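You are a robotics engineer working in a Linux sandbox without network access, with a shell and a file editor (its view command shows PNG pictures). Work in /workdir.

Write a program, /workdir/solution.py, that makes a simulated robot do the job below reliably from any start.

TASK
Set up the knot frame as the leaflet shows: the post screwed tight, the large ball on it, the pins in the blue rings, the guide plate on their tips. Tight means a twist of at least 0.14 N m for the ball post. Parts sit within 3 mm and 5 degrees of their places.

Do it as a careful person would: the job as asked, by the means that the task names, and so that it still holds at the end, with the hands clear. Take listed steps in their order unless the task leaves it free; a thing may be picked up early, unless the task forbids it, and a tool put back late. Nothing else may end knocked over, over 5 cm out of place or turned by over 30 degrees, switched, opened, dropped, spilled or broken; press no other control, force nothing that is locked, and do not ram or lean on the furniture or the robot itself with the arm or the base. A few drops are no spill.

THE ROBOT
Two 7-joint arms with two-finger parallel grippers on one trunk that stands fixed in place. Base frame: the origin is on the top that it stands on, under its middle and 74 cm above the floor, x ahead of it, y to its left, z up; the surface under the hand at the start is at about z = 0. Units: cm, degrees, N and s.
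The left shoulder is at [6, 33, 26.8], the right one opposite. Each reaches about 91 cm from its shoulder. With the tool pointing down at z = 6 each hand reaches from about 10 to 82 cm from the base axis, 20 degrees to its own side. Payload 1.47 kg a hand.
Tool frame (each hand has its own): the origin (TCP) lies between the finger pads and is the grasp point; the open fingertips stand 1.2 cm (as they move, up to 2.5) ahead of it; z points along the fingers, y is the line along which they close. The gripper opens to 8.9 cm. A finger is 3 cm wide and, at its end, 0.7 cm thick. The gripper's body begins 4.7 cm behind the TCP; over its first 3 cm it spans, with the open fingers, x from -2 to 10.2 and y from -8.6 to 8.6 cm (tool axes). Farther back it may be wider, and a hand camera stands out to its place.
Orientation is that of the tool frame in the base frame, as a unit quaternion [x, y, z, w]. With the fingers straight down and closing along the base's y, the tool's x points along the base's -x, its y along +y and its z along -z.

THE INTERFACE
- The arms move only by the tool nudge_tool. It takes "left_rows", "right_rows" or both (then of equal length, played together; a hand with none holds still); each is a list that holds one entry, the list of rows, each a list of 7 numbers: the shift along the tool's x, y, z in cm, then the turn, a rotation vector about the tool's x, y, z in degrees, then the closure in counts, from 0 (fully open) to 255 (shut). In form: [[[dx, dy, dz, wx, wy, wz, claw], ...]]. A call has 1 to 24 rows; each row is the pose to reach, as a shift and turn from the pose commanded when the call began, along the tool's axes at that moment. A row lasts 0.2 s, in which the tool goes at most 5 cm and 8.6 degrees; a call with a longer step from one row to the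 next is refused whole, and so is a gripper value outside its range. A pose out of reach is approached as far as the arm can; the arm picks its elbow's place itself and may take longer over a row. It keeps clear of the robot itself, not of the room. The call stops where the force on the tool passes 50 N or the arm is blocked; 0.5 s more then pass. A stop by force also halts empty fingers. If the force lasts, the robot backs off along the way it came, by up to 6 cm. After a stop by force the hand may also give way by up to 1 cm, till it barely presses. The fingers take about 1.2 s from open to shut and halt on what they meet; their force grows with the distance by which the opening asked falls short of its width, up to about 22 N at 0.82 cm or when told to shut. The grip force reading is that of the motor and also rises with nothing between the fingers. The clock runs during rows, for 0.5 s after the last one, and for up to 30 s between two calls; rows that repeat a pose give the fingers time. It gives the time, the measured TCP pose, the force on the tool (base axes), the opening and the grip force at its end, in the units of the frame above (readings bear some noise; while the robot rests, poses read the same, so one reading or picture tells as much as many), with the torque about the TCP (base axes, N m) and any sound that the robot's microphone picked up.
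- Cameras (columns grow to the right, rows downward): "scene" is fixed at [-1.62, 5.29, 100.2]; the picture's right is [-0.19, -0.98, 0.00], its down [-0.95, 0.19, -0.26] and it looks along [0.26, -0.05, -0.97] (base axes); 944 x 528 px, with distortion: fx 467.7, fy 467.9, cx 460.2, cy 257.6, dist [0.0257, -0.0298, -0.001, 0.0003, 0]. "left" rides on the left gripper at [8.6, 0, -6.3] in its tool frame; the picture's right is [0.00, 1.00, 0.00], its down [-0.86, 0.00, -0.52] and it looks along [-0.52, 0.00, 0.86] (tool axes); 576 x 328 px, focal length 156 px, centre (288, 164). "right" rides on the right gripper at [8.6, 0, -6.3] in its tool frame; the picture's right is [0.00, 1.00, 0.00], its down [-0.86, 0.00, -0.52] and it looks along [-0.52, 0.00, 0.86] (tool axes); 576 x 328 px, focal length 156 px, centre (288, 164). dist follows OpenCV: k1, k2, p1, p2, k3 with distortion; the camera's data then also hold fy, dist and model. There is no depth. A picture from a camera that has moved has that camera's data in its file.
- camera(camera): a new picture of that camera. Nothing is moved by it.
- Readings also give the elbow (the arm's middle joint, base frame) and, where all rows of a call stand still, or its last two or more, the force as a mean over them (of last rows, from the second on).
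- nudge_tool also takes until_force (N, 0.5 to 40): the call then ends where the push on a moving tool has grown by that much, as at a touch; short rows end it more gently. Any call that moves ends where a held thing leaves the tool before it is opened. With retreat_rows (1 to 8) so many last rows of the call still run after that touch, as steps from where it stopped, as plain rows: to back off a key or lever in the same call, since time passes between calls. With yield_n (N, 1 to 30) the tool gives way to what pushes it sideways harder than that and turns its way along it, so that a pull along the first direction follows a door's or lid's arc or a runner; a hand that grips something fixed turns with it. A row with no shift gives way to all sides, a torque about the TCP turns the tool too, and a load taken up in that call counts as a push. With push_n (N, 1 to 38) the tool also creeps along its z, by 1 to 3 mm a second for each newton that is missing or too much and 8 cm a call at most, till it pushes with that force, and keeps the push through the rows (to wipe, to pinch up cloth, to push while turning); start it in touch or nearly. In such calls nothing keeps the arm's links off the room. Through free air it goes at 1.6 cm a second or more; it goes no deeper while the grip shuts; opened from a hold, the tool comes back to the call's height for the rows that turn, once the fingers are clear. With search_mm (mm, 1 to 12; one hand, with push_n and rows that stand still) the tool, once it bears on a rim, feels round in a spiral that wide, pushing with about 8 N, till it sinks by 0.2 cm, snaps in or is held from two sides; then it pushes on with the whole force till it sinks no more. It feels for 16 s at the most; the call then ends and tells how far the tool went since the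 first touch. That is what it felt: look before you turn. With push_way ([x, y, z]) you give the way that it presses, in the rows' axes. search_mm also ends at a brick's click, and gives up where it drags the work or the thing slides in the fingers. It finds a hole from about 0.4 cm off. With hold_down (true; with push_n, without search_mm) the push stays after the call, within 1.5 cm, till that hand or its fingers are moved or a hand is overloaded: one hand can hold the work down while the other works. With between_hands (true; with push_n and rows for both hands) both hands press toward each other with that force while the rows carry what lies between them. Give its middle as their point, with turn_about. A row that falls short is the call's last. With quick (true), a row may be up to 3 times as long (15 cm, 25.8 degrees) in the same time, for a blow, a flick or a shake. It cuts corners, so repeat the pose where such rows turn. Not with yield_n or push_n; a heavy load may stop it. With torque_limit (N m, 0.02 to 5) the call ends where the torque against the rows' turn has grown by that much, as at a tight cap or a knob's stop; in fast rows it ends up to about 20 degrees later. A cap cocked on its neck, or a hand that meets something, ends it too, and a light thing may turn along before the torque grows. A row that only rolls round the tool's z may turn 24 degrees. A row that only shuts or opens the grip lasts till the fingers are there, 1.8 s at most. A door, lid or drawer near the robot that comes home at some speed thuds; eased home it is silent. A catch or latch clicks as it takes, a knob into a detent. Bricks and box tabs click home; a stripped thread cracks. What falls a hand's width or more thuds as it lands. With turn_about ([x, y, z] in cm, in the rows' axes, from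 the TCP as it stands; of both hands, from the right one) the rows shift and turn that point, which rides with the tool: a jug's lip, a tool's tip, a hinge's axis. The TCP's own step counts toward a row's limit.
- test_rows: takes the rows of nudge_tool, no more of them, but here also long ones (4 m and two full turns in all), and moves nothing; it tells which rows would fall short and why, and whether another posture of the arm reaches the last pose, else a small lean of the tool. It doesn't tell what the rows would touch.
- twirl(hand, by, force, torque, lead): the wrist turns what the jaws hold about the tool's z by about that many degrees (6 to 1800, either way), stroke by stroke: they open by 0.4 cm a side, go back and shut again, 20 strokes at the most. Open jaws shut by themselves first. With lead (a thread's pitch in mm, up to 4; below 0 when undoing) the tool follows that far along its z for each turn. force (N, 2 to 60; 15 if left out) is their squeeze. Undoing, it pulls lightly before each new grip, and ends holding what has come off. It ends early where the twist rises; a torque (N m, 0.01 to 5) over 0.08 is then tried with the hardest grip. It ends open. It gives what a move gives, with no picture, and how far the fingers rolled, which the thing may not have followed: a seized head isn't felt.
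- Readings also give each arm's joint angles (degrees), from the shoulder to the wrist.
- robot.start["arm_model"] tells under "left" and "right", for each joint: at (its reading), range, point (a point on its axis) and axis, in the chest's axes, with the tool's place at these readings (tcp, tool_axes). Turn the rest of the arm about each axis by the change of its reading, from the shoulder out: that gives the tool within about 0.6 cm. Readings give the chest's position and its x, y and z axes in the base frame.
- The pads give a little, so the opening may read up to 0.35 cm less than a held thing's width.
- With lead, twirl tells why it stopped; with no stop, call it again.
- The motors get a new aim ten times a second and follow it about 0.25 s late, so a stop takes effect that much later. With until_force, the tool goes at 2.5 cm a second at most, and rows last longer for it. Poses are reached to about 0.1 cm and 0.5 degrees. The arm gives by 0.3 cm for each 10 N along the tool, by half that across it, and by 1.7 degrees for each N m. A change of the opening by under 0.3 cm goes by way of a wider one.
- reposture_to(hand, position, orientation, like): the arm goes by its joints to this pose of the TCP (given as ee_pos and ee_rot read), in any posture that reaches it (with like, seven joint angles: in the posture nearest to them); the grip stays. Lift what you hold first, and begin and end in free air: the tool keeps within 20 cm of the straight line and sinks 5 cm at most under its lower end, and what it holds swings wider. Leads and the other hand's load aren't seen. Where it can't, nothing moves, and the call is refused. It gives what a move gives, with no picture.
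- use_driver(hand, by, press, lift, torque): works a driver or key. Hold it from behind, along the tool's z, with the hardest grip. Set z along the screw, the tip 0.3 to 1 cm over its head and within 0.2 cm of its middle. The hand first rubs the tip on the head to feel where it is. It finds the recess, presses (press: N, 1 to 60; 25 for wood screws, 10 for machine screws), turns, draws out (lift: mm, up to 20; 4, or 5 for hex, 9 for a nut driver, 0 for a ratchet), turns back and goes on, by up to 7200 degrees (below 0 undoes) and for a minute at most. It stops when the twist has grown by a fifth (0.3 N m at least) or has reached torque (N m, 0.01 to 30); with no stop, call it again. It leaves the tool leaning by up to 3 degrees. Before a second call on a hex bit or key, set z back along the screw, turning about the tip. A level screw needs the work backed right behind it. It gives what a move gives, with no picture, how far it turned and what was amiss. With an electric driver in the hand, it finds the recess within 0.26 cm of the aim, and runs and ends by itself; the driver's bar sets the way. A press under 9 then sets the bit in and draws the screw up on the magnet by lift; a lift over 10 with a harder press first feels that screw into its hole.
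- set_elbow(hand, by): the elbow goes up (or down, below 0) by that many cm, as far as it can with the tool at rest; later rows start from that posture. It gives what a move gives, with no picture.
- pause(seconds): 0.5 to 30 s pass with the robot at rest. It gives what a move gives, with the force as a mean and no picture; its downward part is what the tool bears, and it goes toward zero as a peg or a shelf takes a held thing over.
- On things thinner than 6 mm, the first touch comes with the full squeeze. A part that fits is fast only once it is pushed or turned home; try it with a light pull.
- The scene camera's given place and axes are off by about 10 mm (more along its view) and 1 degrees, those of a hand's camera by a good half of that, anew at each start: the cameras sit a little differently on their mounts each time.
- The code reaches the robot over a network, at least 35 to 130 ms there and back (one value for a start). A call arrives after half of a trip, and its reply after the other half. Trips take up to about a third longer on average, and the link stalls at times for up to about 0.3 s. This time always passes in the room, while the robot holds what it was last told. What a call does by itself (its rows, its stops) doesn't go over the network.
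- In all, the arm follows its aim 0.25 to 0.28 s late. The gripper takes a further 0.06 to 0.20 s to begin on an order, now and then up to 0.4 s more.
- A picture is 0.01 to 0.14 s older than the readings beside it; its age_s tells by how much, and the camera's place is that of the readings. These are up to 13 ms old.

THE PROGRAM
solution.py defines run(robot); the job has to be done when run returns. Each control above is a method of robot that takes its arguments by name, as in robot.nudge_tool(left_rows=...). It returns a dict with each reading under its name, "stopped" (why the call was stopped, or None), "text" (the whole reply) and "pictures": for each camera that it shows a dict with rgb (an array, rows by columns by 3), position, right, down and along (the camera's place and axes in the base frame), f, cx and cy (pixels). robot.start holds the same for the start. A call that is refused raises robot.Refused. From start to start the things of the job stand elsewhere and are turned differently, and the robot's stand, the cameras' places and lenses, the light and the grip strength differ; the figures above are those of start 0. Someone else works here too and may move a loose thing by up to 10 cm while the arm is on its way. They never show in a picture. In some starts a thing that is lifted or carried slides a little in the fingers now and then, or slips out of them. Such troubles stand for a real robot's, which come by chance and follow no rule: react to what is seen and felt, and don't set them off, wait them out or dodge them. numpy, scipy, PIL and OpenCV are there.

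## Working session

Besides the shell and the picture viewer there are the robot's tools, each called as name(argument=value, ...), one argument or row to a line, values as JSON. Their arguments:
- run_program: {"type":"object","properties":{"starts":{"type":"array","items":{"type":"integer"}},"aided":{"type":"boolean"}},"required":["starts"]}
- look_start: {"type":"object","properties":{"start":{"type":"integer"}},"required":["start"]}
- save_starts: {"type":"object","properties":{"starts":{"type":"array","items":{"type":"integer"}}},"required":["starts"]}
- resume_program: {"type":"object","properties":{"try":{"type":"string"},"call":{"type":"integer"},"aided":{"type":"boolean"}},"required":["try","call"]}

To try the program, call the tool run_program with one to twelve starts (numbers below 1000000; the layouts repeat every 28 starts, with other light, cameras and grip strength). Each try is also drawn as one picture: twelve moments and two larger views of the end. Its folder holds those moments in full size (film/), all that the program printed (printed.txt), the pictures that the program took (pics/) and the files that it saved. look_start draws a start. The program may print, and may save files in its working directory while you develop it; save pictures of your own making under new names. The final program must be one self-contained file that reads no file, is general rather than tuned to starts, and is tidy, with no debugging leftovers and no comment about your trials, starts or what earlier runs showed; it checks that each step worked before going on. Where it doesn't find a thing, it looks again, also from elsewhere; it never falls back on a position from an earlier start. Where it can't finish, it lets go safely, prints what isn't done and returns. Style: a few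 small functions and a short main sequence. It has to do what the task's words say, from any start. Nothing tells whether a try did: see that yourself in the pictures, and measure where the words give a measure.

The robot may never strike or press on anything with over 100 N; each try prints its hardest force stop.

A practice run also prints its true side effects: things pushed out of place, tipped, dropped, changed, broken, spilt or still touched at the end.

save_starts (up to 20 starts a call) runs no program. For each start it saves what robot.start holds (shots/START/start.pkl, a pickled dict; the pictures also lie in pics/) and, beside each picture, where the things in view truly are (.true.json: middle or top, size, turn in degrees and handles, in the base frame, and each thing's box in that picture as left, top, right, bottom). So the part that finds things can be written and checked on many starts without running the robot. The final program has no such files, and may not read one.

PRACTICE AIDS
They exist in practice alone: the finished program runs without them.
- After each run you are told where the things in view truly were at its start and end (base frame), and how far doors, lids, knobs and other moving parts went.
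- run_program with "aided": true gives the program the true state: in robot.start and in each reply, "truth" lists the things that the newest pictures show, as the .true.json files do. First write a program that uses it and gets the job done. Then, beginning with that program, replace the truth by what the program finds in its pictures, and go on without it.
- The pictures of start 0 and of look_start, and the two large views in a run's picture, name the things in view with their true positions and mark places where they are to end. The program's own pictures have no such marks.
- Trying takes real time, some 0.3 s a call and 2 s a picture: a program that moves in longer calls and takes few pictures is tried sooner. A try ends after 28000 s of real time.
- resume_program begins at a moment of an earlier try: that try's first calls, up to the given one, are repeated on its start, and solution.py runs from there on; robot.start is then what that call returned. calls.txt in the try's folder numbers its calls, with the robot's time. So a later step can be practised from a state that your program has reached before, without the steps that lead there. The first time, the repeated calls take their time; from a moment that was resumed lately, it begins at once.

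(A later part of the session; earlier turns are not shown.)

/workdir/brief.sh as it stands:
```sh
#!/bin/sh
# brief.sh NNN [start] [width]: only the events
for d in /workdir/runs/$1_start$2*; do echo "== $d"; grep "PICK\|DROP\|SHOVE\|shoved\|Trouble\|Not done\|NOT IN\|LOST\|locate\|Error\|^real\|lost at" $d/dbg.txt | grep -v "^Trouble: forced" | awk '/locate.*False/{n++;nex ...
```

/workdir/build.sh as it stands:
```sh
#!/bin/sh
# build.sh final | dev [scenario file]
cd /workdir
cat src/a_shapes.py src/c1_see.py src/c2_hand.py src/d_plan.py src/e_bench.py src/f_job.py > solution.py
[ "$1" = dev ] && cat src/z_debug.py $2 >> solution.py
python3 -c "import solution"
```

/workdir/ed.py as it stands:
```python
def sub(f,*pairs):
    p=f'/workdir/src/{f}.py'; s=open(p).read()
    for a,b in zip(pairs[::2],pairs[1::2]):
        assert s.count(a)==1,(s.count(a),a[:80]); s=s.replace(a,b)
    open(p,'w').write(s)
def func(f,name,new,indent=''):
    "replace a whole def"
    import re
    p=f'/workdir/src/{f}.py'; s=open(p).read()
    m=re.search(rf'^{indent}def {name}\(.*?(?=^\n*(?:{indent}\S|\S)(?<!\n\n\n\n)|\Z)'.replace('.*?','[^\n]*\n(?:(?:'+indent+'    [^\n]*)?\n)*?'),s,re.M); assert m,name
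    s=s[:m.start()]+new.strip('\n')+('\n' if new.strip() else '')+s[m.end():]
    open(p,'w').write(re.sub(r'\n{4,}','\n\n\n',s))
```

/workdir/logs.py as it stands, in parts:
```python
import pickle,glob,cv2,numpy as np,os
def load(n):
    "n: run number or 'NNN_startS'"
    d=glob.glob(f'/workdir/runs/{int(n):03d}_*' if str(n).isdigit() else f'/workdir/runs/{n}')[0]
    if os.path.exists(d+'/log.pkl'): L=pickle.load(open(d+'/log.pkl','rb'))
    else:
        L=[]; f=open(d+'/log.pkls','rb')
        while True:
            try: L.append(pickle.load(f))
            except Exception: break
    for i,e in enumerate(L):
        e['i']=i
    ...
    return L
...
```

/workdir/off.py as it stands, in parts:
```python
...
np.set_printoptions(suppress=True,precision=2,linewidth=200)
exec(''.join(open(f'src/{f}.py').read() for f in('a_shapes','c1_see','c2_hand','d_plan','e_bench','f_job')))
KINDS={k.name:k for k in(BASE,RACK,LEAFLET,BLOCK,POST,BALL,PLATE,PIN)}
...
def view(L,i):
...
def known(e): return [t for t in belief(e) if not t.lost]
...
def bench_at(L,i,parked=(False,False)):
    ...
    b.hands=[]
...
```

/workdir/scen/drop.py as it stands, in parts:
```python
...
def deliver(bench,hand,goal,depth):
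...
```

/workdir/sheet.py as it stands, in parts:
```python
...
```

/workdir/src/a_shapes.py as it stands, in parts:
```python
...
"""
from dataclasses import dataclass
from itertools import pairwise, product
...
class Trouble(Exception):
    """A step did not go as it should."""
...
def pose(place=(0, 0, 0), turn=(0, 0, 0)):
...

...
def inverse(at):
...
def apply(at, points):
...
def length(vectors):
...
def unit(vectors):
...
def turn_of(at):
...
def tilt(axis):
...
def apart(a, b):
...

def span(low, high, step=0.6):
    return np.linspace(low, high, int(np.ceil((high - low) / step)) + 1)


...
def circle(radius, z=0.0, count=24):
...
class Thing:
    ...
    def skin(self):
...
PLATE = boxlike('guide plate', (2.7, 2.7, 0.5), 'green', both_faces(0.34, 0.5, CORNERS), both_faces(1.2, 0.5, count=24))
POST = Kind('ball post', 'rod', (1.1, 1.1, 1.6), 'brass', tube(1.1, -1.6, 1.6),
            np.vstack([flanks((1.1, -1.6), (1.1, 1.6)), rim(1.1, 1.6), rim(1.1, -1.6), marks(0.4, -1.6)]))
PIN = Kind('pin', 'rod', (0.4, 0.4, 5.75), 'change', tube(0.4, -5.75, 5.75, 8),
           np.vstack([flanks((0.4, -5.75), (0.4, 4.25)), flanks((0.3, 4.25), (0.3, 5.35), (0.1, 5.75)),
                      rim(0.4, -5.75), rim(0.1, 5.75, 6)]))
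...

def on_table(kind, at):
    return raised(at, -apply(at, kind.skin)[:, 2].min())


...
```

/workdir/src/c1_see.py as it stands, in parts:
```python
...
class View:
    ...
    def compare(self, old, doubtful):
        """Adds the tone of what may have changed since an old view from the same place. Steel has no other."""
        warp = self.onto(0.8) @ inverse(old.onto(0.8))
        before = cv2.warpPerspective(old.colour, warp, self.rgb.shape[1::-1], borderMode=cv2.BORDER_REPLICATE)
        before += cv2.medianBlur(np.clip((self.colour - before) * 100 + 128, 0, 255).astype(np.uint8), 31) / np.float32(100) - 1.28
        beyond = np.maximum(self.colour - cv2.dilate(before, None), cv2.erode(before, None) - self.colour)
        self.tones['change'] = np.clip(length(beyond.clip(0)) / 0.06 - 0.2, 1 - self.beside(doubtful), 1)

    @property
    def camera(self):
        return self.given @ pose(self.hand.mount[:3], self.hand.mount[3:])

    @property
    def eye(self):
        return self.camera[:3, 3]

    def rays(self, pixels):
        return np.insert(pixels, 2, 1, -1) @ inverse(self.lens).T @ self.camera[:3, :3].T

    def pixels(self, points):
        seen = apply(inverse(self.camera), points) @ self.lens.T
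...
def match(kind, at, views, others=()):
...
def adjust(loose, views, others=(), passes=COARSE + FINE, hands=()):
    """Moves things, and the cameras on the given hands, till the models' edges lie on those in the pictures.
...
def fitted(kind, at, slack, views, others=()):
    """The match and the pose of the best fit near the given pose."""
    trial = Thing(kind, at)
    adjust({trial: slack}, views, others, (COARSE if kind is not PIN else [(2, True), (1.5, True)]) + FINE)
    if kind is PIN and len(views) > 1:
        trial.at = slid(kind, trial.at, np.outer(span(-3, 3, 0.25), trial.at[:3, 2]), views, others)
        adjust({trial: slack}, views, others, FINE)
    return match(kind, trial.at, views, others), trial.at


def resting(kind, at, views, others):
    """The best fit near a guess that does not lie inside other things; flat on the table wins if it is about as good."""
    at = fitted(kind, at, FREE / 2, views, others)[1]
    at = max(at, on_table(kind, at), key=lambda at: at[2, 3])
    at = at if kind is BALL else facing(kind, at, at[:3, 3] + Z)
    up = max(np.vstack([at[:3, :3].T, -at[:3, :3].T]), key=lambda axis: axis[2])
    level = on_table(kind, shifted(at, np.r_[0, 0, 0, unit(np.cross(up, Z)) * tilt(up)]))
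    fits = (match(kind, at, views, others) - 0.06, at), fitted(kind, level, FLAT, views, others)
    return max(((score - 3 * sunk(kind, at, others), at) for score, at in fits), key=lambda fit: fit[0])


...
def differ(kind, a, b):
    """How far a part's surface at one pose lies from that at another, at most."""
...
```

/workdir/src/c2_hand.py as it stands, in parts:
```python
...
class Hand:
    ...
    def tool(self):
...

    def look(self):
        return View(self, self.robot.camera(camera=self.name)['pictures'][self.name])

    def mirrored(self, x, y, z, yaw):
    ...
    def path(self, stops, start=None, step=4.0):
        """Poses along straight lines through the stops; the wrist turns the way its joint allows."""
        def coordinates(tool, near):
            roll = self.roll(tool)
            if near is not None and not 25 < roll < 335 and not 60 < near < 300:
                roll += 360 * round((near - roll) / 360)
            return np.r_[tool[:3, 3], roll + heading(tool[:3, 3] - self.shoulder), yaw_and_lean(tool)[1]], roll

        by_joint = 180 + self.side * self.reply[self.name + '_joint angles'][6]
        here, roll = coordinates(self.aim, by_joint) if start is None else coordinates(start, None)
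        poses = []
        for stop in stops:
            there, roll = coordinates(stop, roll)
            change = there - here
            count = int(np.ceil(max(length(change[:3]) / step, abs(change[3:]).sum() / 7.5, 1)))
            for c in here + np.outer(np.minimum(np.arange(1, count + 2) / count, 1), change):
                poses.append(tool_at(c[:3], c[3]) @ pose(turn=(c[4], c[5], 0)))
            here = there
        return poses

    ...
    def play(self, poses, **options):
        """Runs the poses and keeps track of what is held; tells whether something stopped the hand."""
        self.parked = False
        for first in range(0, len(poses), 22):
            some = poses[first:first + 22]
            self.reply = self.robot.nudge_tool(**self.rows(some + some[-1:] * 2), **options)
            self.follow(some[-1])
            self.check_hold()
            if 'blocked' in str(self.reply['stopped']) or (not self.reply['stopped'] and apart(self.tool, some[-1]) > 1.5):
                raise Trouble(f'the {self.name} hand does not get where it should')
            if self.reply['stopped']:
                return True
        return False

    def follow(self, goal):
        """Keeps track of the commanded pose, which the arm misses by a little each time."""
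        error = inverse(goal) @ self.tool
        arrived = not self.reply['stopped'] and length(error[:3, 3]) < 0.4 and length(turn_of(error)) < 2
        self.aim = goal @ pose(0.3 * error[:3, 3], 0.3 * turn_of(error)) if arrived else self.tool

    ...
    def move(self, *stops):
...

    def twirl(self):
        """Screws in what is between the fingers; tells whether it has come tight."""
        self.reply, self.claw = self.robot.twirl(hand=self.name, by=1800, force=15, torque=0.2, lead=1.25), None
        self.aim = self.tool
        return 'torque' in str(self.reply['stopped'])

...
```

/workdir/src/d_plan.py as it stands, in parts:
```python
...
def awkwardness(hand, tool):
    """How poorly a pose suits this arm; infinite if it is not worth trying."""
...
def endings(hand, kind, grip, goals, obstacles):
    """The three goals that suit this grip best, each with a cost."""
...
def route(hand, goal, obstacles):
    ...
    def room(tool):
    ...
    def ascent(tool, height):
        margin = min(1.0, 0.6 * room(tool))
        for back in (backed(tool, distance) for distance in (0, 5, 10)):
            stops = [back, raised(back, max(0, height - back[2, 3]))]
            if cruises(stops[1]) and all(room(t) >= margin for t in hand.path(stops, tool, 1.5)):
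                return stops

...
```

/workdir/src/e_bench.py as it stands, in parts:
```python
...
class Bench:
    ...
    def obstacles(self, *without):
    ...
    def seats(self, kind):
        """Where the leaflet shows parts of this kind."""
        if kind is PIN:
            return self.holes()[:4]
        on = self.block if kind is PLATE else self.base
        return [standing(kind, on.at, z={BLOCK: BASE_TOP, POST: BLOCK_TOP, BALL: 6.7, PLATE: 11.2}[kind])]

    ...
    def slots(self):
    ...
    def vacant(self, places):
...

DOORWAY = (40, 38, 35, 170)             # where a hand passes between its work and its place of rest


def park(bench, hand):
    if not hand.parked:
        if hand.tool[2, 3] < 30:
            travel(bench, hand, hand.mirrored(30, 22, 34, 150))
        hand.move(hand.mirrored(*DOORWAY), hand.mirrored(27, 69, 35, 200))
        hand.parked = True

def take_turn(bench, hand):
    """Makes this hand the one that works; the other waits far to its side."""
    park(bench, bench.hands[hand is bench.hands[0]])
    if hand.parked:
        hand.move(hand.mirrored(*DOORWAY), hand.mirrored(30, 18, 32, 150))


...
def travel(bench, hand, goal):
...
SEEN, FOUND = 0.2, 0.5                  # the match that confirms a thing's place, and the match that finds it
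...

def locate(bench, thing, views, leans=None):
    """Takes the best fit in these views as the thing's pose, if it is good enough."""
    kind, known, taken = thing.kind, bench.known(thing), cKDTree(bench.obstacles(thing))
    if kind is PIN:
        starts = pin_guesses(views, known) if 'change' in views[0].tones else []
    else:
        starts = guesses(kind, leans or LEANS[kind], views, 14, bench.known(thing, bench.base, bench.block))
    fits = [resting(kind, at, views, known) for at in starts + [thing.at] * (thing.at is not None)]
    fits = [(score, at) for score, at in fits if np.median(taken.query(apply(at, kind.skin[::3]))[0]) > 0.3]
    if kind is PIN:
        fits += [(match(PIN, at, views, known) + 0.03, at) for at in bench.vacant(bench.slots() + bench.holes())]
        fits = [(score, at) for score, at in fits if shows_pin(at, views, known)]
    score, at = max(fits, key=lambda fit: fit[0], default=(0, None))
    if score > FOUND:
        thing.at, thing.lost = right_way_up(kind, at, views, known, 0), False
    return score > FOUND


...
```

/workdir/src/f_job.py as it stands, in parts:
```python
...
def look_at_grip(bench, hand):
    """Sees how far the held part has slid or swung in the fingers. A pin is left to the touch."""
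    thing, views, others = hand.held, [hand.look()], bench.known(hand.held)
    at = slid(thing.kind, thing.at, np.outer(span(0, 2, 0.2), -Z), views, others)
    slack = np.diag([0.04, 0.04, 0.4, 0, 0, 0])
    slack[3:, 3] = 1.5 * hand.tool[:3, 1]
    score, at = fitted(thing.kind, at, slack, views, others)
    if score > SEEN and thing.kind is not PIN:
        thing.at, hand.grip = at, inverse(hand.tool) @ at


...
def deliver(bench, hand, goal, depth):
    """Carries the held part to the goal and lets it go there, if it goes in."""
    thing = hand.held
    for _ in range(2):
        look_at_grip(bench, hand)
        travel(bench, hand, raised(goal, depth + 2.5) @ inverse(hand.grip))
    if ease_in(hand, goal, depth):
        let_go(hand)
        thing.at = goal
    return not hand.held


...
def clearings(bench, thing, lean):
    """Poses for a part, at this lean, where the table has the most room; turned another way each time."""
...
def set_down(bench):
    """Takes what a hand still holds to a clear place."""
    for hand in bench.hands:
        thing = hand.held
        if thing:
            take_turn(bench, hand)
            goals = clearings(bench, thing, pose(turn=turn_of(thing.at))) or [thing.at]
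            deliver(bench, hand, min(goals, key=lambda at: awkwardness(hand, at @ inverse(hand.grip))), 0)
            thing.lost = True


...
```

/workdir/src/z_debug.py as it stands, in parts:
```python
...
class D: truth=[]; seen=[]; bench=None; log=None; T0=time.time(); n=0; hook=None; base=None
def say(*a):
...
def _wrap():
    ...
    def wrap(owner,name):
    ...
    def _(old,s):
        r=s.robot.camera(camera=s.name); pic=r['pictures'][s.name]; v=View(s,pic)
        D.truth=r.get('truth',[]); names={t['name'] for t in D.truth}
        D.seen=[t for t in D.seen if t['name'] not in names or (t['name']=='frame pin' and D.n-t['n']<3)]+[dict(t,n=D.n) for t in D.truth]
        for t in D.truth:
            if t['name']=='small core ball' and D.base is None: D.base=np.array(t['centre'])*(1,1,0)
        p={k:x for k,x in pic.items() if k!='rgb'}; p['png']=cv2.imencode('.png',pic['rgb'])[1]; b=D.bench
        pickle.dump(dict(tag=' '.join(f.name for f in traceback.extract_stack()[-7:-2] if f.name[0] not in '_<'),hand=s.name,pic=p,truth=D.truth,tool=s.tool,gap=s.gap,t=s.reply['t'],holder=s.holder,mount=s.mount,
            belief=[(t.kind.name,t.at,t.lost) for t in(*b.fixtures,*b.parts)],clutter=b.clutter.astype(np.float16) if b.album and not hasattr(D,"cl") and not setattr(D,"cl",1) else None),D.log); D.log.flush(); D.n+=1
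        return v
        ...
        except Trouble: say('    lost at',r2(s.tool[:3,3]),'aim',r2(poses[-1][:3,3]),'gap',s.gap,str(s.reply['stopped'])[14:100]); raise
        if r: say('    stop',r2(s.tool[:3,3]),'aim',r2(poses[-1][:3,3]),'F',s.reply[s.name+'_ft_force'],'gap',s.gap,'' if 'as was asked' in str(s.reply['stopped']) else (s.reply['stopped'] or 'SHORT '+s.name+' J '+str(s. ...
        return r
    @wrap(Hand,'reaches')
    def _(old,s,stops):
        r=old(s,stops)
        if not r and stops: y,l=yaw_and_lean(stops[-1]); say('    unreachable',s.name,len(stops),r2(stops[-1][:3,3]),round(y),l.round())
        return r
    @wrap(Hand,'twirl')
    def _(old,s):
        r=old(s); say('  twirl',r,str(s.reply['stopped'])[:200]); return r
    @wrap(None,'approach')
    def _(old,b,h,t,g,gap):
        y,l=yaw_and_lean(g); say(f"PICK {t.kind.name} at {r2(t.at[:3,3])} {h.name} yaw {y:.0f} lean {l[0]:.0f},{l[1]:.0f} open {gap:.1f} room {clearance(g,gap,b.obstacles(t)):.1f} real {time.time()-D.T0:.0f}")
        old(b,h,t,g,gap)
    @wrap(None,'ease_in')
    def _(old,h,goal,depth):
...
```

```bash
cd /workdir && ./brief.sh 026 | grep -v "PICK pin at .* 6.15\|PICK large" | awk '/^== /{skip=($0 ~ /start(1|15|16)$/)} !skip' | cut -c1-100 | head -190
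```

```text
== /workdir/runs/026_start13
[87] PICK pin block at 20.4 4.89 1.25 right yaw -89 lean 0,-0 room 3.0
[118] DROP pin block 28.5 -10.9 9.05
[149]   locate pin block 30.3 -11.1 4.56 tilt 72 err 0 0.02 0.06 tilt 72.4/72
[149] PICK pin block at 30.3 -11.1 4.56 right yaw -166 lean -5,-45 room 0.8
[214] PICK ball post at 31.2 0.12 1.60 right yaw -90 lean 0,0 room 2.7
[238] DROP ball post 28.4 -10.9 9.16
[284]   locate ball post 32.2 -2.83 1.64 tilt 68 err 0.02 -0.03 0.04 tilt 68.1/66
[284] PICK ball post at 32.2 -2.83 1.64 right yaw -108 lean 0,15 room 0.3
[340] PICK ball post at 28.3 -11.0 5.83 right yaw -135 lean 0,-0 room 1.5
[566] DROP pin 26.3 -8.90 17.0
[624]   locate pin 14.7 -3.28 0.40 tilt 90 err 0.29 -0.08 0 tilt 90.0/90
[624] PICK pin at 14.7 -3.28 0.40 right yaw -97 lean 0,0 room 1.7
[860] DROP pin 26.6 -14.2 20.8
[879]   confirm3 large ball -0.07 LOST err 10.4 -27.0 6.72
[981]   locate pin 34.8 -21.6 0.40 tilt 90 err -0.61 -1.62 0 tilt 90.0/90
[1035] PICK pin at 34.8 -21.6 0.40 right yaw -106 lean 0,0 room 0.7
[1296] DROP pin 30.2 -8.92 12.0
[1360]   locate pin 30.3 -8.95 6.95 tilt 0 err -0.07 0.05 -0.05
[1400] DROP pin 30.3 -12.7 12.0
[1466]   locate pin 30.3 -12.9 6.95 tilt 0 err 0.05 -0.05 -0.05
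[1466] PICK guide plate at 34.8 7.70 0.73 left yaw 86 lean 0,-0 room 3.0
[1490] DROP guide plate 27.4 -6.39 16.0
[1536]   locate guide plate 28.5 0.43 0.50 tilt 0 err 0.01 0.03 0 yaw -0.0
[1550] PICK guide plate at 28.5 0.43 0.50 right yaw -83 lean 0,0 room 2.6
real 1459
== /workdir/runs/026_start18
[76] PICK pin block at 12.0 14.6 1.25 right yaw -53 lean 0,0 room 3.0
[107] DROP pin block 23.4 -0.81 8.69
[138]   locate pin block 21.5 2.11 3.08 tilt 1 err 0.06 0.01 -0.02 yaw 0.5
[138] PICK pin block at 21.5 2.11 3.08 right yaw -80 lean 0,0 room 1.5
[159]     lost at 23.2 -1.08 10.1 aim 23.2 -0.94 10.3 gap 0.01  9 (right hand): the held thing left 
Trouble: the pin block is not in the fingers
[193]   locate pin block 25.0 9.15 1.25 tilt 180 err -0.04 -0.05 -0.05 tilt 180.0/180
[193] PICK pin block at 25.0 9.15 1.25 right yaw -111 lean 0,-30 room 1.7
[284]   locate pin block 35.9 19.1 2.80 tilt 90 err -0.05 0.02 0 tilt 90.0/90
[284] PICK pin block at 35.9 19.1 2.80 left yaw 180 lean 0,-0 room 3.0
[348]   locate pin block 35.9 18.9 2.80 tilt 90 err -0.05 -0.05 0 tilt 90.0/90
[348] PICK pin block at 35.9 18.9 2.80 left yaw -150 lean 0,-30 room 2.5
Trouble: row 1 steps farther than a row can; nothing moved
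[424]   locate pin block 36.1 18.7 1.25 tilt 0 err 0 -0.02 -0.05 yaw 0.1
[424] PICK pin block at 36.1 18.7 1.25 left yaw -148 lean 0,0 room 3.0
[480] PICK ball post at 15.7 -17.0 1.60 left yaw 75 lean 0,0 room 0.7
[507] DROP ball post 23.3 -0.92 9.04
[555]   locate ball post 30.4 -11.4 1.10 tilt 90 err 0.07 -0.02 0 tilt 90.0/89
[555] PICK ball post at 30.4 -11.4 1.10 left yaw -119 lean -0,-15 room 1.0
[638]   locate ball post 36.0 19.0 1.10 tilt 90 err 0 0.06 0 tilt 90.0/89
[652] PICK ball post at 36.0 19.0 1.10 right yaw -10 lean -0,-30 room 1.5
[715] PICK ball post at 23.3 -1.00 5.81 right yaw -118 lean 0,0 room 1.5
[940] DROP pin 21.6 -10.4 15.6
[981]   locate pin -10.0 -30.1 0.40 tilt 90 err -0.52 -0.28 0 tilt 90.0/90
Trouble: there is no room to look
[1031] PICK pin at -10.0 -30.1 0.40 right yaw -47 lean -0,-15 room 3.0
[1198] DROP pin 22.1 -5.77 20.0
[1217]   confirm3 large ball -0.05 LOST err -3.33 -15.7 6.69
[1269]   locate pin 29.9 -10.1 0.40 tilt 90 err -0.44 0.10 0 tilt 90.0/90
[1320] PICK pin at 29.9 -10.1 0.40 left yaw 61 lean 0,0 room 0.4
Trouble: there is no free way for the hand
Trouble: there is no free way for the hand
[1387]   locate pin 30.3 -10.2 0.40 tilt 90 err 0.23 -0.25 0 tilt 90.0/90
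[1400] PICK pin at 30.3 -10.2 0.40 right yaw -117 lean 0,0 room 0.4
[1551] DROP pin 25.3 0.88 12.0
[1596]   locate pin 25.3 1.00 6.95 tilt 0 err 0.02 0 -0.05
[1621] DROP pin 25.4 -2.97 11.9
[1678]   locate pin 30.8 -2.89 2.59 tilt 73 err -0.15 0.01 0.09 tilt 72.5/108
[1678] PICK pin at 30.8 -2.89 2.59 left yaw 179 lean -0,-15 room 0.8
[1815] PICK guide plate at 23.5 19.1 0.50 right yaw -96 lean 0,-0 room 3.0
[1839] DROP guide plate 24.7 3.25 15.7
[1888]   locate guide plate 27.5 9.07 0.50 tilt 0 err 0.03 -0.03 0 yaw 0.4
[1888] PICK guide plate at 27.5 9.07 0.50 right yaw -93 lean 0,-0 room 1.7
real 1728
== /workdir/runs/026_start20
[73] PICK pin block at 10.5 16.4 1.25 right yaw -50 lean -0,15 room 3.0
[100] DROP pin block 18.9 10.3 8.41
[130]   locate pin block 12.0 15.9 1.25 tilt 0 err -0.03 0.03 -0.05 yaw -0.0
[130] PICK pin block at 12.0 15.9 1.25 right yaw -51 lean -0,15 room 3.0
[185] PICK ball post at 19.9 -6.17 1.60 right yaw 180 lean 0,0 room 0.9
[207] DROP ball post 28.3 3.96 9.07
[251]   locate ball post 29.6 5.63 4.78 tilt 91 err 0.06 -0.07 -0.02 tilt 90.9/90
[265] PICK ball post at 29.6 5.63 4.78 left yaw 43 lean 0,45 room 0.7
[443]   NOT IN 0.27 0.16 1.73
Trouble: the ball post does not go in
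Trouble: there is no free way for the hand
[488]   locate ball post 27.0 2.35 4.83 tilt 90 err -0.03 -0.05 0.03 tilt 90.3/90
[488] PICK ball post at 27.0 2.35 4.83 left yaw 47 lean -0,-30 room 0.8
[547] PICK ball post at 28.2 4.00 5.84 left yaw 128 lean 0,0 room 1.4
[771] DROP pin 26.3 2.94 20.1
[822]   locate pin 25.4 -1.25 1.29 tilt 83 err 0.06 0.05 -0.31 tilt 83.2/90
[822] SHOVE pin 25.4 -1.25 1.29
[860]   shoved True
[906]   locate pin 25.2 -1.32 2.07 tilt 87 err 0 -0.22 0.47 tilt 86.9/90
   (1 not found)
[950]   locate pin 25.4 -1.43 1.44 tilt 90 err 0.20 -0.33 -0.16 tilt 89.7/90
[950] PICK pin at 25.4 -1.43 1.44 right yaw -66 lean -0,-15 room 0.2
[1079] DROP pin 26.2 1.93 11.9
[1127]   locate pin 26.2 1.97 6.95 tilt 0 err -0.04 -0.03 -0.05
[1149] DROP pin 30.9 1.71 20.0
[1193]   locate pin 37.0 -2.46 0.40 tilt 90 err -0.50 0.24 0 tilt 90.0/90
[1206] PICK pin at 37.0 -2.46 0.40 right yaw -99 lean 0,0 room 0.9
[1341] DROP pin 31.0 0.08 21.0
[1389]   locate pin 27.8 -7.02 0.40 tilt 90 err 0.38 -0.32 0 tilt 90.0/90
[1389] SHOVE pin 27.8 -7.02 0.40
[1412]   shoved True
[1464]   locate pin 20.7 -4.46 0.40 tilt 90 err 0.39 -0.06 0 tilt 90.0/90
[1464] PICK pin at 20.7 -4.46 0.40 left yaw 162 lean 0,0 room 2.8
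[1677] PICK guide plate at 38.4 21.4 0.70 left yaw -171 lean 0,0 room 3.0
[1696] DROP guide plate 27.0 12.6 15.6
[1739]   locate guide plate 31.4 16.4 0.50 tilt 0 err 0.04 -0.04 0 yaw -0.3
[1739] PICK guide plate at 31.4 16.4 0.50 left yaw -85 lean -0,-0 room 3.0
real 1688
== /workdir/runs/026_start26
[74] PICK pin block at 16.1 2.16 1.25 right yaw -37 lean -0,-0 room 2.4
[101] DROP pin block 22.2 0.41 8.44
[132]   locate pin block 16.4 2.29 1.25 tilt 0 err -0.04 -0.01 -0.05 yaw -0.2
[149] PICK pin block at 16.4 2.29 1.25 left yaw 142 lean 0,0 room 2.1
[201] PICK ball post at 17.4 -10.6 1.60 left yaw 120 lean 0,0 room 2.3
[223] DROP ball post 22.9 -5.71 8.91
[268]   locate ball post 20.2 -8.84 1.10 tilt 90 err 0 -0.04 0 tilt 90.0/89
[268] PICK ball post at 20.2 -8.84 1.10 left yaw 35 lean -0,-30 room 1.7
[276]   confirm1 ball post 0.56 LOST err -0.05 -0.06 0 tilt 90.0/89
Trouble: the ball post does not lie as it did
[310] PICK ball post at 20.1 -8.86 1.10 right yaw -144 lean 0,0 room 1.1
[386]   locate ball post 16.0 10.1 1.10 tilt 90 err -0.02 -0.04 0 tilt 90.0/89
[386] PICK ball post at 16.0 10.1 1.10 right yaw -81 lean 0,0 room 3.0
[468]   locate ball post 16.1 10.0 1.10 tilt 90 err -0.03 -0.07 0 tilt 90.0/89
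[484] PICK ball post at 16.1 10.0 1.10 left yaw 30 lean 0,45 room 2.7
[512]     lost at 25.2 6.16 9.51 aim 30.2 0.10 10.1 gap 0.0  24 (left hand): the held thing left the
Trouble: the ball post is not in the fingers
[558]   locate ball post 24.8 7.54 1.60 tilt 0 err 0 0.04 0
[558] PICK ball post at 24.8 7.54 1.60 left yaw 90 lean 0,0 room 0.5
[618] PICK ball post at 28.3 -1.00 5.81 left yaw 123 lean 0,0 room 1.5
[836] DROP pin 26.2 -3.18 19.4
[886]   locate pin 30.8 -2.83 4.12 tilt 90 err -0.06 -0.23 0.02 tilt 89.5/90
[886] PICK pin at 30.8 -2.83 4.12 left yaw 67 lean 0,0 room 1.3
[1040] DROP pin 26.6 -3.92 21.4
[1093]   locate pin 35.9 -9.79 0.40 tilt 90 err -0.30 -0.29 -0.40 tilt 90.0/86
[1093] PICK pin at 35.9 -9.79 0.40 right yaw -139 lean 0,0 room 0.8
[1313] DROP pin 31.5 -5.32 18.9
[1360]   locate pin 28.3 -12.1 0.40 tilt 90 err 0.80 -0.70 0 tilt 90.0/90
[1360] SHOVE pin 28.3 -12.1 0.40
[1381]   shoved True
[1429]   locate pin 31.1 -12.6 0.40 tilt 90 err 0.10 -0.26 0 tilt 90.0/90
[1429] SHOVE pin 31.1 -12.6 0.40
[1448]   shoved True
[1500]   locate pin 34.5 -13.6 0.40 tilt 90 err 0.10 -0.11 0 tilt 90.0/90
[1514] PICK pin at 34.5 -13.6 0.40 right yaw 143 lean 0,0 room 0.5
[1732] DROP pin 30.1 -3.08 12.0
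[1797]   locate pin 33.2 -6.65 1.48 tilt 85 err 0.02 0.05 -0.12 tilt 84.6/90
[1797] PICK pin at 33.2 -6.65 1.48 left yaw 82 lean 0,0 room 0.8
[1941] PICK guide plate at 27.0 19.2 0.66 right yaw -116 lean 1,-0 room 3.0
[1962] DROP guide plate 26.9 9.17 15.6
[2008]   locate guide plate 28.1 14.2 0.50 tilt 0 err 0.03 -0.01 0 yaw 0.4
[2008] PICK guide plate at 28.1 14.2 0.50 right yaw -103 lean 0,0 room 3.0
real 1820
== /workdir/runs/026_start6
[84] PICK pin block at 15.9 4.93 1.25 right yaw -147 lean 0,0 room 2.7
[115] DROP pin block 20.0 -4.13 8.70
[146]   locate pin block 15.9 4.80 1.25 tilt 0 err -0.02 0 -0.05 yaw -0.4
[159] PICK pin block at 15.9 4.80 1.25 left yaw -148 lean 0,-0 room 2.8
[211] PICK ball post at 12.5 -6.30 1.60 left yaw 105 lean 0,0 room 0.9
[235] DROP ball post 23.2 -11.0 9.03
[278]   locate ball post 23.5 -11.0 6.10 tilt 59 err 0.20 0 0.30 tilt 59.2/0
[278] PICK ball post at 23.5 -11.0 6.10 left yaw 2 lean 0,0 room 1.6
Trouble: the ball post is caught
[357]   locate ball post 16.0 5.99 1.60 tilt 0 err 0 -0.01 0
[357] PICK ball post at 16.0 5.99 1.60 left yaw 135 lean 0,0 room 3.0
[409] PICK ball post at 23.3 -11.0 5.80 left yaw 111 lean -0,-0 room 1.5
[612] DROP pin 21.2 -14.8 20.5
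[663]   locate pin 19.0 -15.6 1.46 tilt 87 err 0.14 -0.10 -0.14 tilt 86.9/90
[663] PICK pin at 19.0 -15.6 1.46 left yaw 101 lean -0,15 room 0.1
Trouble: something is in the way to the pin
[736]   locate pin 19.0 -15.7 1.55 tilt 88 err 0.12 -0.20 -0.05 tilt 87.6/90
[736] PICK pin at 19.0 -15.7 1.55 left yaw 101 lean -0,15 room 0.3
[896] DROP pin 23.5 -12.4 21.9
[953]   locate pin 30.9 -25.1 1.97 tilt 74 err 0.01 -0.05 -0.03 tilt 73.9/74
[953] PICK pin at 30.9 -25.1 1.97 right yaw -81 lean 0,-15 room 1.1
[1114] DROP pin 25.2 -13.0 11.9
[1155]   locate pin 25.2 -12.9 6.95 tilt 0 err -0.04 -0.07 -0.05
[1191] DROP pin 25.2 -9.12 14.0
[1254]   locate pin 32.4 -11.2 0.40 tilt 90 err 0.20 0.15 0 tilt 90.0/90
[1254] PICK pin at 32.4 -11.2 0.40 left yaw 72 lean 0,0 room 0.7
[1373] PICK guide plate at 36.0 2.30 0.50 right yaw -87 lean 0,-0 room 2.2
[1398] DROP guide plate 26.0 -6.33 15.7
[1442]   locate guide plate 30.7 -1.71 0.50 tilt 0 err -0.04 -0.01 0 yaw -0.1
[1442] PICK guide plate at 30.7 -1.71 0.50 right yaw -90 lean 0,-0 room 1.2
real 1355
```

```bash
cd /workdir && f(){ awk -v a=$2 -v b=$3 '/^\[/{t=substr($1,2)+0} t>=a&&t<=b' runs/026_start$1/dbg.txt | sed 's/ real [0-9]*$//; s/ F \[.*\] gap/ gap/; s/ 0\.00/ 0/g; s/ -0\.00/ 0/g; s/ [0-9.]*s$//' | cut -c1-165; echo; }; f 18 193 400 | grep -v "locate\|signs"; f 18 1320 1365; f 20 265 470 | grep -v "signs" | awk '/stop/{n++; if(n>3&&n<23)next} 1'; f 6 235 330
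```

```text
[193 v31] PICK pin block at 25.06 9.15 1.25 right yaw -111 lean 0,-30 open 8.2 room 1.7
[228 v36]   grip 0.86 change 0.02 -0.01 -0.41 err -0.01 -0.02 0.13 tilt 92.5/93
[232 v36]   ease to 36.00 19.00 3.10 yaw -180 lean -0,63
[236 v36]   ends -0.06 0.11 -0.04
[284 v42] PICK pin block at 35.95 19.12 2.80 left yaw 180 lean 0,-0 open 8.2 room 3.0
[311 v47]   ease to 36.00 19.00 3.10 yaw -150 lean -0,0
[316 v47]   ends -0.02 -0.01 -0.20
[348 v53] PICK pin block at 35.95 18.95 2.80 left yaw -150 lean 0,-30 open 8.2 room 2.5
[364 v56]   confirm1 pin block 0.63 moved 0.05 err 0.04 -0.02 0 tilt 90.0/90
Trouble: row 1 steps farther than a row can; nothing moved
[385 v59]   ease to 36.00 19.00 2.55 yaw -57 lean 0,28
[389 v59]     stop 36.56 18.15 4.50 aim 36.60 18.14 4.21 gap 5.61 
[389 v59]   ends -0.01 0.03 0.14

[1320 v168] PICK pin at 29.96 -10.10 0.40 left yaw 61 lean 0,0 open 3.4 room 0.4
[1327 v169]   confirm1 pin 0.92 moved 0.62 err -0.17 0.66 0 tilt 90.0/90 head -117/151.0
[1334 v171]   confirm1 pin 0.93 moved 0.53 err 0.08 1.23 0 tilt 90.0/90 head -116/151.0
Trouble: there is no free way for the hand
[1340 v172]   grip 0.93 change 0 0 0 err 0.42 0.91 -0.01 tilt 90.1/90 head -116/154.0
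Trouble: there is no free way for the hand

[265 v41] PICK ball post at 29.66 5.63 4.78 left yaw 43 lean 0,45 open 4.8 room 0.7
[286 v45]   grip 0.91 change 0 0 -0.62 err 0.13 0.06 -0.59 tilt 90.8/90 head 43/-47.0
[290 v46]   grip 0.91 change 0 -0.01 0.01 err 0.47 0.45 0.11
[292 v46]   ease to 28.31 4.04 5.80 yaw 45 lean -0,-46
[296 v46]     stop 26.39 2.09 7.71 aim 26.39 2.14 6.65 gap 2.14 
[302 v46]     stop 26.44 2.19 7.72 aim 26.42 2.17 6.65 gap 2.14 
[308 v46]     stop 26.35 2.19 7.73 aim 26.32 2.19 6.65 gap 2.14 
[428 v46]     stop 26.11 2.12 7.71 aim 26.13 2.15 6.65 gap 2.14 
[433 v46]     stop 26.58 1.89 8.03 aim 26.55 1.90 6.65 gap 2.14 
[439 v46]     stop 26.22 2.37 8.04 aim 26.26 2.35 6.65 gap 2.14 
[443 v46]   NOT IN 0.27 0.16 1.73
Trouble: the ball post does not go in
[443 v47]   grip 0.88 change -0.01 -0.01 -0.24 err 0.48 0.48 0.18 tilt 0.5/4
Trouble: there is no free way for the hand
[445 v47]     stop 26.67 2.30 8.04 aim 26.64 2.27 2.87 gap 2.14 
[464 v50]   confirm3 pin block 0.70 moved 0.11 err -0.05 -0.03 0.11 yaw 0.1 tilt 1.1/0

[235 v32] FORCED DROP ball post 23.26 -11.04 9.03
Trouble: forced drop 0.496
[256 v35]   confirm3 pin block 0.72 moved 0.01 err -0.05 0.04 0.03 yaw -0.1 tilt 1.0/0
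[267 v38]   locate ball post True [0.54, 0.5, 0.56, 0.25] 23.70 -11.00 5.67 tilt 44 err 0.40 0 -0.13 tilt 43.8/0
[278 v41]   locate ball post True [0.51, 0.39, 0.39, 0.48] 23.50 -11.00 6.10 tilt 59 err 0.20 0 0.30 tilt 59.2/0
[278 v41] PICK ball post at 23.50 -11.00 6.10 left yaw 2 lean 0,0 open 4.8 room 1.6
[295 v44]     stop 23.40 -11.00 7.63 aim 23.36 -11.00 9.65 gap 2.15 
Trouble: the ball post is caught
[295 v45]   grip 0.71 change 0 0 -0.44 err 0.03 0 -0.14 tilt 59.3/0
[302 v46]   grip 0.72 change -0.01 0 -0.04 err -0.08 0.02 -0.13 tilt 59.0/0
[305 v46]   ease to 16.00 6.00 1.76 yaw 101 lean -0,-0
[309 v46]   ends -0.01 0 -0.16
```

```bash
cd /workdir && cat > e1.py <<'E'
from ed import *
sub('a_shapes','from dataclasses','from contextlib import suppress\nfrom dataclasses',
'''def on_table(kind, at):''','''def wobbles(slot):
    """A pin's poses in a hole of the rack, which lets it lean to any side."""
    return [slot @ pose(-4.85 * Z, 6 * axis) @ pose(4.85 * Z) for axis in circle(1, count=16)]


def on_table(kind, at):''',
'''def span(low''','''def close(a, b, distance, angle):
    return apart(a, b) < distance and length(turn_of(inverse(a) @ b)) < angle


def span(low''')
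sub('c2_hand','''(not self.reply['stopped'] and apart(self.tool, some[-1]) > 1.5)''','''not (self.reply['stopped'] or close(self.tool, some[-1], 1.5, 6))''',
'''        arrived = not self.reply['stopped'] and length(error[:3, 3]) < 0.4 and length(turn_of(error)) < 2
''','''        arrived = not self.reply['stopped'] and close(self.tool, goal, 0.4, 2)
''',
'''    def look(self):''','''    @property
    def joints(self):
        return self.reply[self.name + '_joint angles']

    def look(self):''',
"self.side * self.reply[self.name + '_joint angles'][6]","self.side * self.joints[6]",
'''    def twirl(self):''','''    def unwind(self, goal):
        """Goes to the goal by the joints, into the posture with the elbow up and the wrist untwisted."""
        place, turn = goal[:3, 3].tolist(), Rotation.from_matrix(goal[:3, :3]).as_quat().tolist()
        self.reply = self.robot.reposture_to(hand=self.name, position=place, orientation=turn, like=[0, 0, 0, 100, 0, 80, 0])
        self.follow(goal)

    def twirl(self):''')
sub('c1_see','''    trial = Thing(kind, at)
    adjust(''','''    trial = Thing(kind, at)
    if kind is PIN and len(views) == 1:     # one view does not show its ends well enough
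        slack = slack - np.pad(np.outer(at[:3, 2], at[:3, 2]), (0, 3)) @ slack
    adjust(''',
'''    fits = (match(kind, at, views, others) - 0.06, at), fitted''','''    fits = (match(kind, at, views, others) - (0.06 if differ(kind, at, level) > 0.4 else 0.2), at), fitted''')
sub('d_plan','margin = min(1.0, 0.6 * room(tool))','margin = min(1.0, 0.6 * room(tool), room(tool) - 0.1)')
sub('e_bench','''        on = self.block if kind is PLATE else self.base''','''        on = self.block if kind is PLATE and not self.block.lost else self.base''',
'''DOORWAY = (40, 38, 35, 170)             # where a hand passes between its work and its place of rest


def park(bench, hand):
    if not hand.parked:
        if hand.tool[2, 3] < 30:
            travel(bench, hand, hand.mirrored(30, 22, 34, 150))
        hand.move(hand.mirrored(*DOORWAY), hand.mirrored(27, 69, 35, 200))
''','''READY, DOORWAY, REST = (30, 22, 34, 150), (40, 38, 35, 170), (27, 69, 35, 200)     # the left hand's way aside: place and yaw


def stand_by(bench, hand):
    """Brings the hand high over the table, and its arm back into the plain posture, which leaning moves wind up."""
    with suppress(Trouble):
        travel(bench, hand, hand.mirrored(*READY))
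    if hand.tool[2, 3] < 28:
        raise Trouble(f'the {hand.name} hand does not get clear')
    hand.unwind(hand.mirrored(*READY))


def park(bench, hand):
    if not hand.parked:
        stand_by(bench, hand)
        hand.move(hand.mirrored(*DOORWAY), hand.mirrored(*REST))
''','''        hand.move(hand.mirrored(*DOORWAY), hand.mirrored(30, 18, 32, 150))
''','''        hand.move(hand.mirrored(*DOORWAY), hand.mirrored(*READY))
    elif not hand.held and (abs(hand.joints[2]) > 60 or abs(hand.joints[4]) > 30 or hand.joints[5] < 25):
        stand_by(bench, hand)
''',
'''bench.known(thing, bench.base, bench.block))
''','''bench.known(thing, bench.base, bench.block)) + bench.seats(kind)
''',
'''        fits = [(score, at) for score, at in fits if shows_pin''','''        fits += [(match(PIN, at, views, known), at) for slot in bench.vacant(bench.slots()) for at in wobbles(slot)]
        fits = [(score, at) for score, at in fits if shows_pin''')
sub('f_job','''    thing, views, others = hand.held, [hand.look()], bench.known(hand.held)
''','''    thing, views, others = hand.held, [hand.look()], bench.known(hand.held)
    if tilt(unit(views[0].eye - thing.at[:3, 3])) < 25:
        return
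''','''"""Sees how far the held part has slid or swung in the fingers. A pin is left to the touch."""''','''"""Sees how far the held part has slid or swung in the fingers, unless it is seen from right above."""''',
'''    if score > SEEN and thing.kind is not PIN:''','''    if score > SEEN:''',
'''    for _ in range(2):
        look_at_grip(bench, hand)
        travel(''','''    for _ in range(2):
        if thing.kind is not PIN:
            look_at_grip(bench, hand)
        travel(''',
'''            goals = clearings(bench, thing, pose(turn=turn_of(thing.at))) or [thing.at]
            deliver(bench, hand, min(goals, key=lambda at: awkwardness(hand, at @ inverse(hand.grip))), 0)
''','''            places = clearings(bench, thing, pose(turn=turn_of(thing.at)))
            for _, goal in endings(hand, thing.kind, hand.grip, places, bench.obstacles(thing))[:1]:
                deliver(bench, hand, goal, 0)
''')
sub('z_debug',"t=s.reply['t'],","t=s.reply['t'],joints=s.joints,",
'''    @wrap(Hand,'twirl')''','''    @wrap(Hand,'unwind')
    def _(old,s,g):
        J=np.round(s.joints); t=s.tool; old(s,g)
        if abs(J[2])>40 or abs(J[4])>30 or not close(t,g,1,5): say('  UNWIND',s.name,J,np.round(s.joints),close(t,g,1,5))
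    @wrap(Hand,'twirl')''')
E
python3 e1.py && ./build.sh dev scen/drop.py && cat > t43.py <<'E'
from off import *
import types
# offline: leaning pin in rack, post on stud
for n,t0 in (('026_start16',480),('026_start1',742)):
    L=load(n); idx=[e['i'] for e in L if e['t']>t0][:24]
    for k in range(0,24,3):
        I=idx[k:k+3]; b=bench_at(L,I[0]); V=[view(L,i) for i in I]; pin=[p for p in b.pins if p.lost][0]
        r=locate(b,pin,V); print(n,I,L[I[0]]['tag'][-30:],r,pin.at[:3,3],round(tilt(pin.at[:3,2]),1),round(match(PIN,pin.at,V,b.known(pin)),2))
L=load('026_start6')
for I in ([35,36,37],[38,39,40]):
    b=bench_at(L,I[0]); V=[view(L,i) for i in I]; r=locate(b,b.post,V); print(r,b.post.at[:3,3],tilt(b.post.at[:3,2]),match(POST,b.post.at,V,b.known(b.post)))
E
python3 t43.py
```

```text
026_start16 [57, 58, 59] mpt next_step take_stock orbit True [20.96 -4.19  6.12] 6.0 0.75
026_start16 [60, 61, 62] e_stock search lookouts retake True [21.36  3.37 20.63] 1.4 0.87Traceback (most recent call last):
  File "/workdir/t43.py", line 7, in <module>
    I=idx[k:k+3]; b=bench_at(L,I[0]); V=[view(L,i) for i in I]; pin=[p for p in b.pins if p.lost][0]
                                                                    ~~~~~~~~~~~~~~~~~~~~~~~~~~~~~^^^
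IndexError: list index out of range
```

```bash
cd /workdir && cat > e1.py <<'E'
from ed import *
sub('e_bench','''    fits = [resting(kind, at, views, known) for at in starts + [thing.at] * (thing.at is not None)]
    fits = [(score, at) for score, at in fits if np.median(taken.query(apply(at, kind.skin[::3]))[0]) > 0.3]
''','''    fits = [resting(kind, at, views, known) for at in starts + [thing.at] * (thing.at is not None)]
    fits = [(score, at) for score, at in fits if plausible(apply(at, kind.skin[::3]), taken)]
''','''def locate(''','''def plausible(skin, taken):
    """Whether a part there would be borne by something, without being one of the other things."""
    distances = taken.query(skin)[0]
    return min(distances.min(), skin[:, 2].min()) < 1.5 and np.median(distances) > 0.3


def locate(''')
E
python3 e1.py; sed -i 's/pin=\[p for p in b.pins if p.lost\]\[0\]/pin=b.pins[j]; pin.lost=True/; s/^    for k in range(0,24,3):/    j=[p.lost for p in bench_at(L,idx[0]).pins].index(True)\n    for k in range(0,24,3):/' t43.py; python3 t43.py
```

```text
026_start16 [57, 58, 59] mpt next_step take_stock orbit True [20.96 -4.19  6.12] 6.0 0.75
026_start16 [60, 61, 62] e_stock search lookouts retake True [20.99 -4.38  6.12] 6.0 0.73
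026_start16 [63, 64, 65] t_step take_stock search orbit False [21.36  3.37 20.63] 1.4 0.2
026_start16 [66, 67, 68] e_stock search lookouts retake False [21.36  3.37 20.63] 1.4 0.29
026_start16 [69, 70, 71] t_step take_stock search orbit False [22.96  1.56  9.39] 38.1 0.16
026_start16 [72, 73, 74] e_stock search lookouts retake True [21.34 11.05  6.95] 0.0 0.76
026_start16 [75, 76, 77] t_step take_stock search orbit False [19.89 -6.03  6.57] 48.1 0.19
026_start16 [78, 79, 80] ke_stock search lookouts orbit False [19.89 -6.03  6.57] 48.1 0.36
026_start1 [85, 86, 87] mpt next_step take_stock orbit False [ 25.59 -13.36  15.93] 0.1 0.07
026_start1 [88, 89, 90] e_stock search lookouts retake False [ 25.59 -13.36  15.93] 0.1 0.14
026_start1 [91, 92, 93] e_stock search lookouts retake True [ 25.51 -15.96   6.12] 6.0 0.72
026_start1 [94, 95, 96] t_step take_stock search orbit True [ 25.51 -15.96   6.12] 6.0 0.73
026_start1 [97, 98, 99] e_stock search lookouts retake False [25.47  0.62  4.86] 36.4 0.23
026_start1 [100, 101, 102] ke_stock search lookouts orbit False [25.47  0.62  4.86] 36.4 0.36
026_start1 [103, 104, 105] ke_stock search lookouts orbit False [25.47  0.62  4.86] 36.4 0.27
026_start1 [106, 107, 108] ke_stock search lookouts orbit False [25.47  0.62  4.86] 36.4 0.33
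True [ 23.29 -10.98   5.8 ] 0.06989137351800274 0.9532315154343284
True [ 23.31 -11.     5.81] 0.524634730447843 0.9714485722884286
```

```bash
cd /workdir && ./build.sh dev scen/drop.py && sed -i 's/SHOVE\\|shoved/SHOVE\\|UNWIND/' brief.sh
```

```text
(no output)
```

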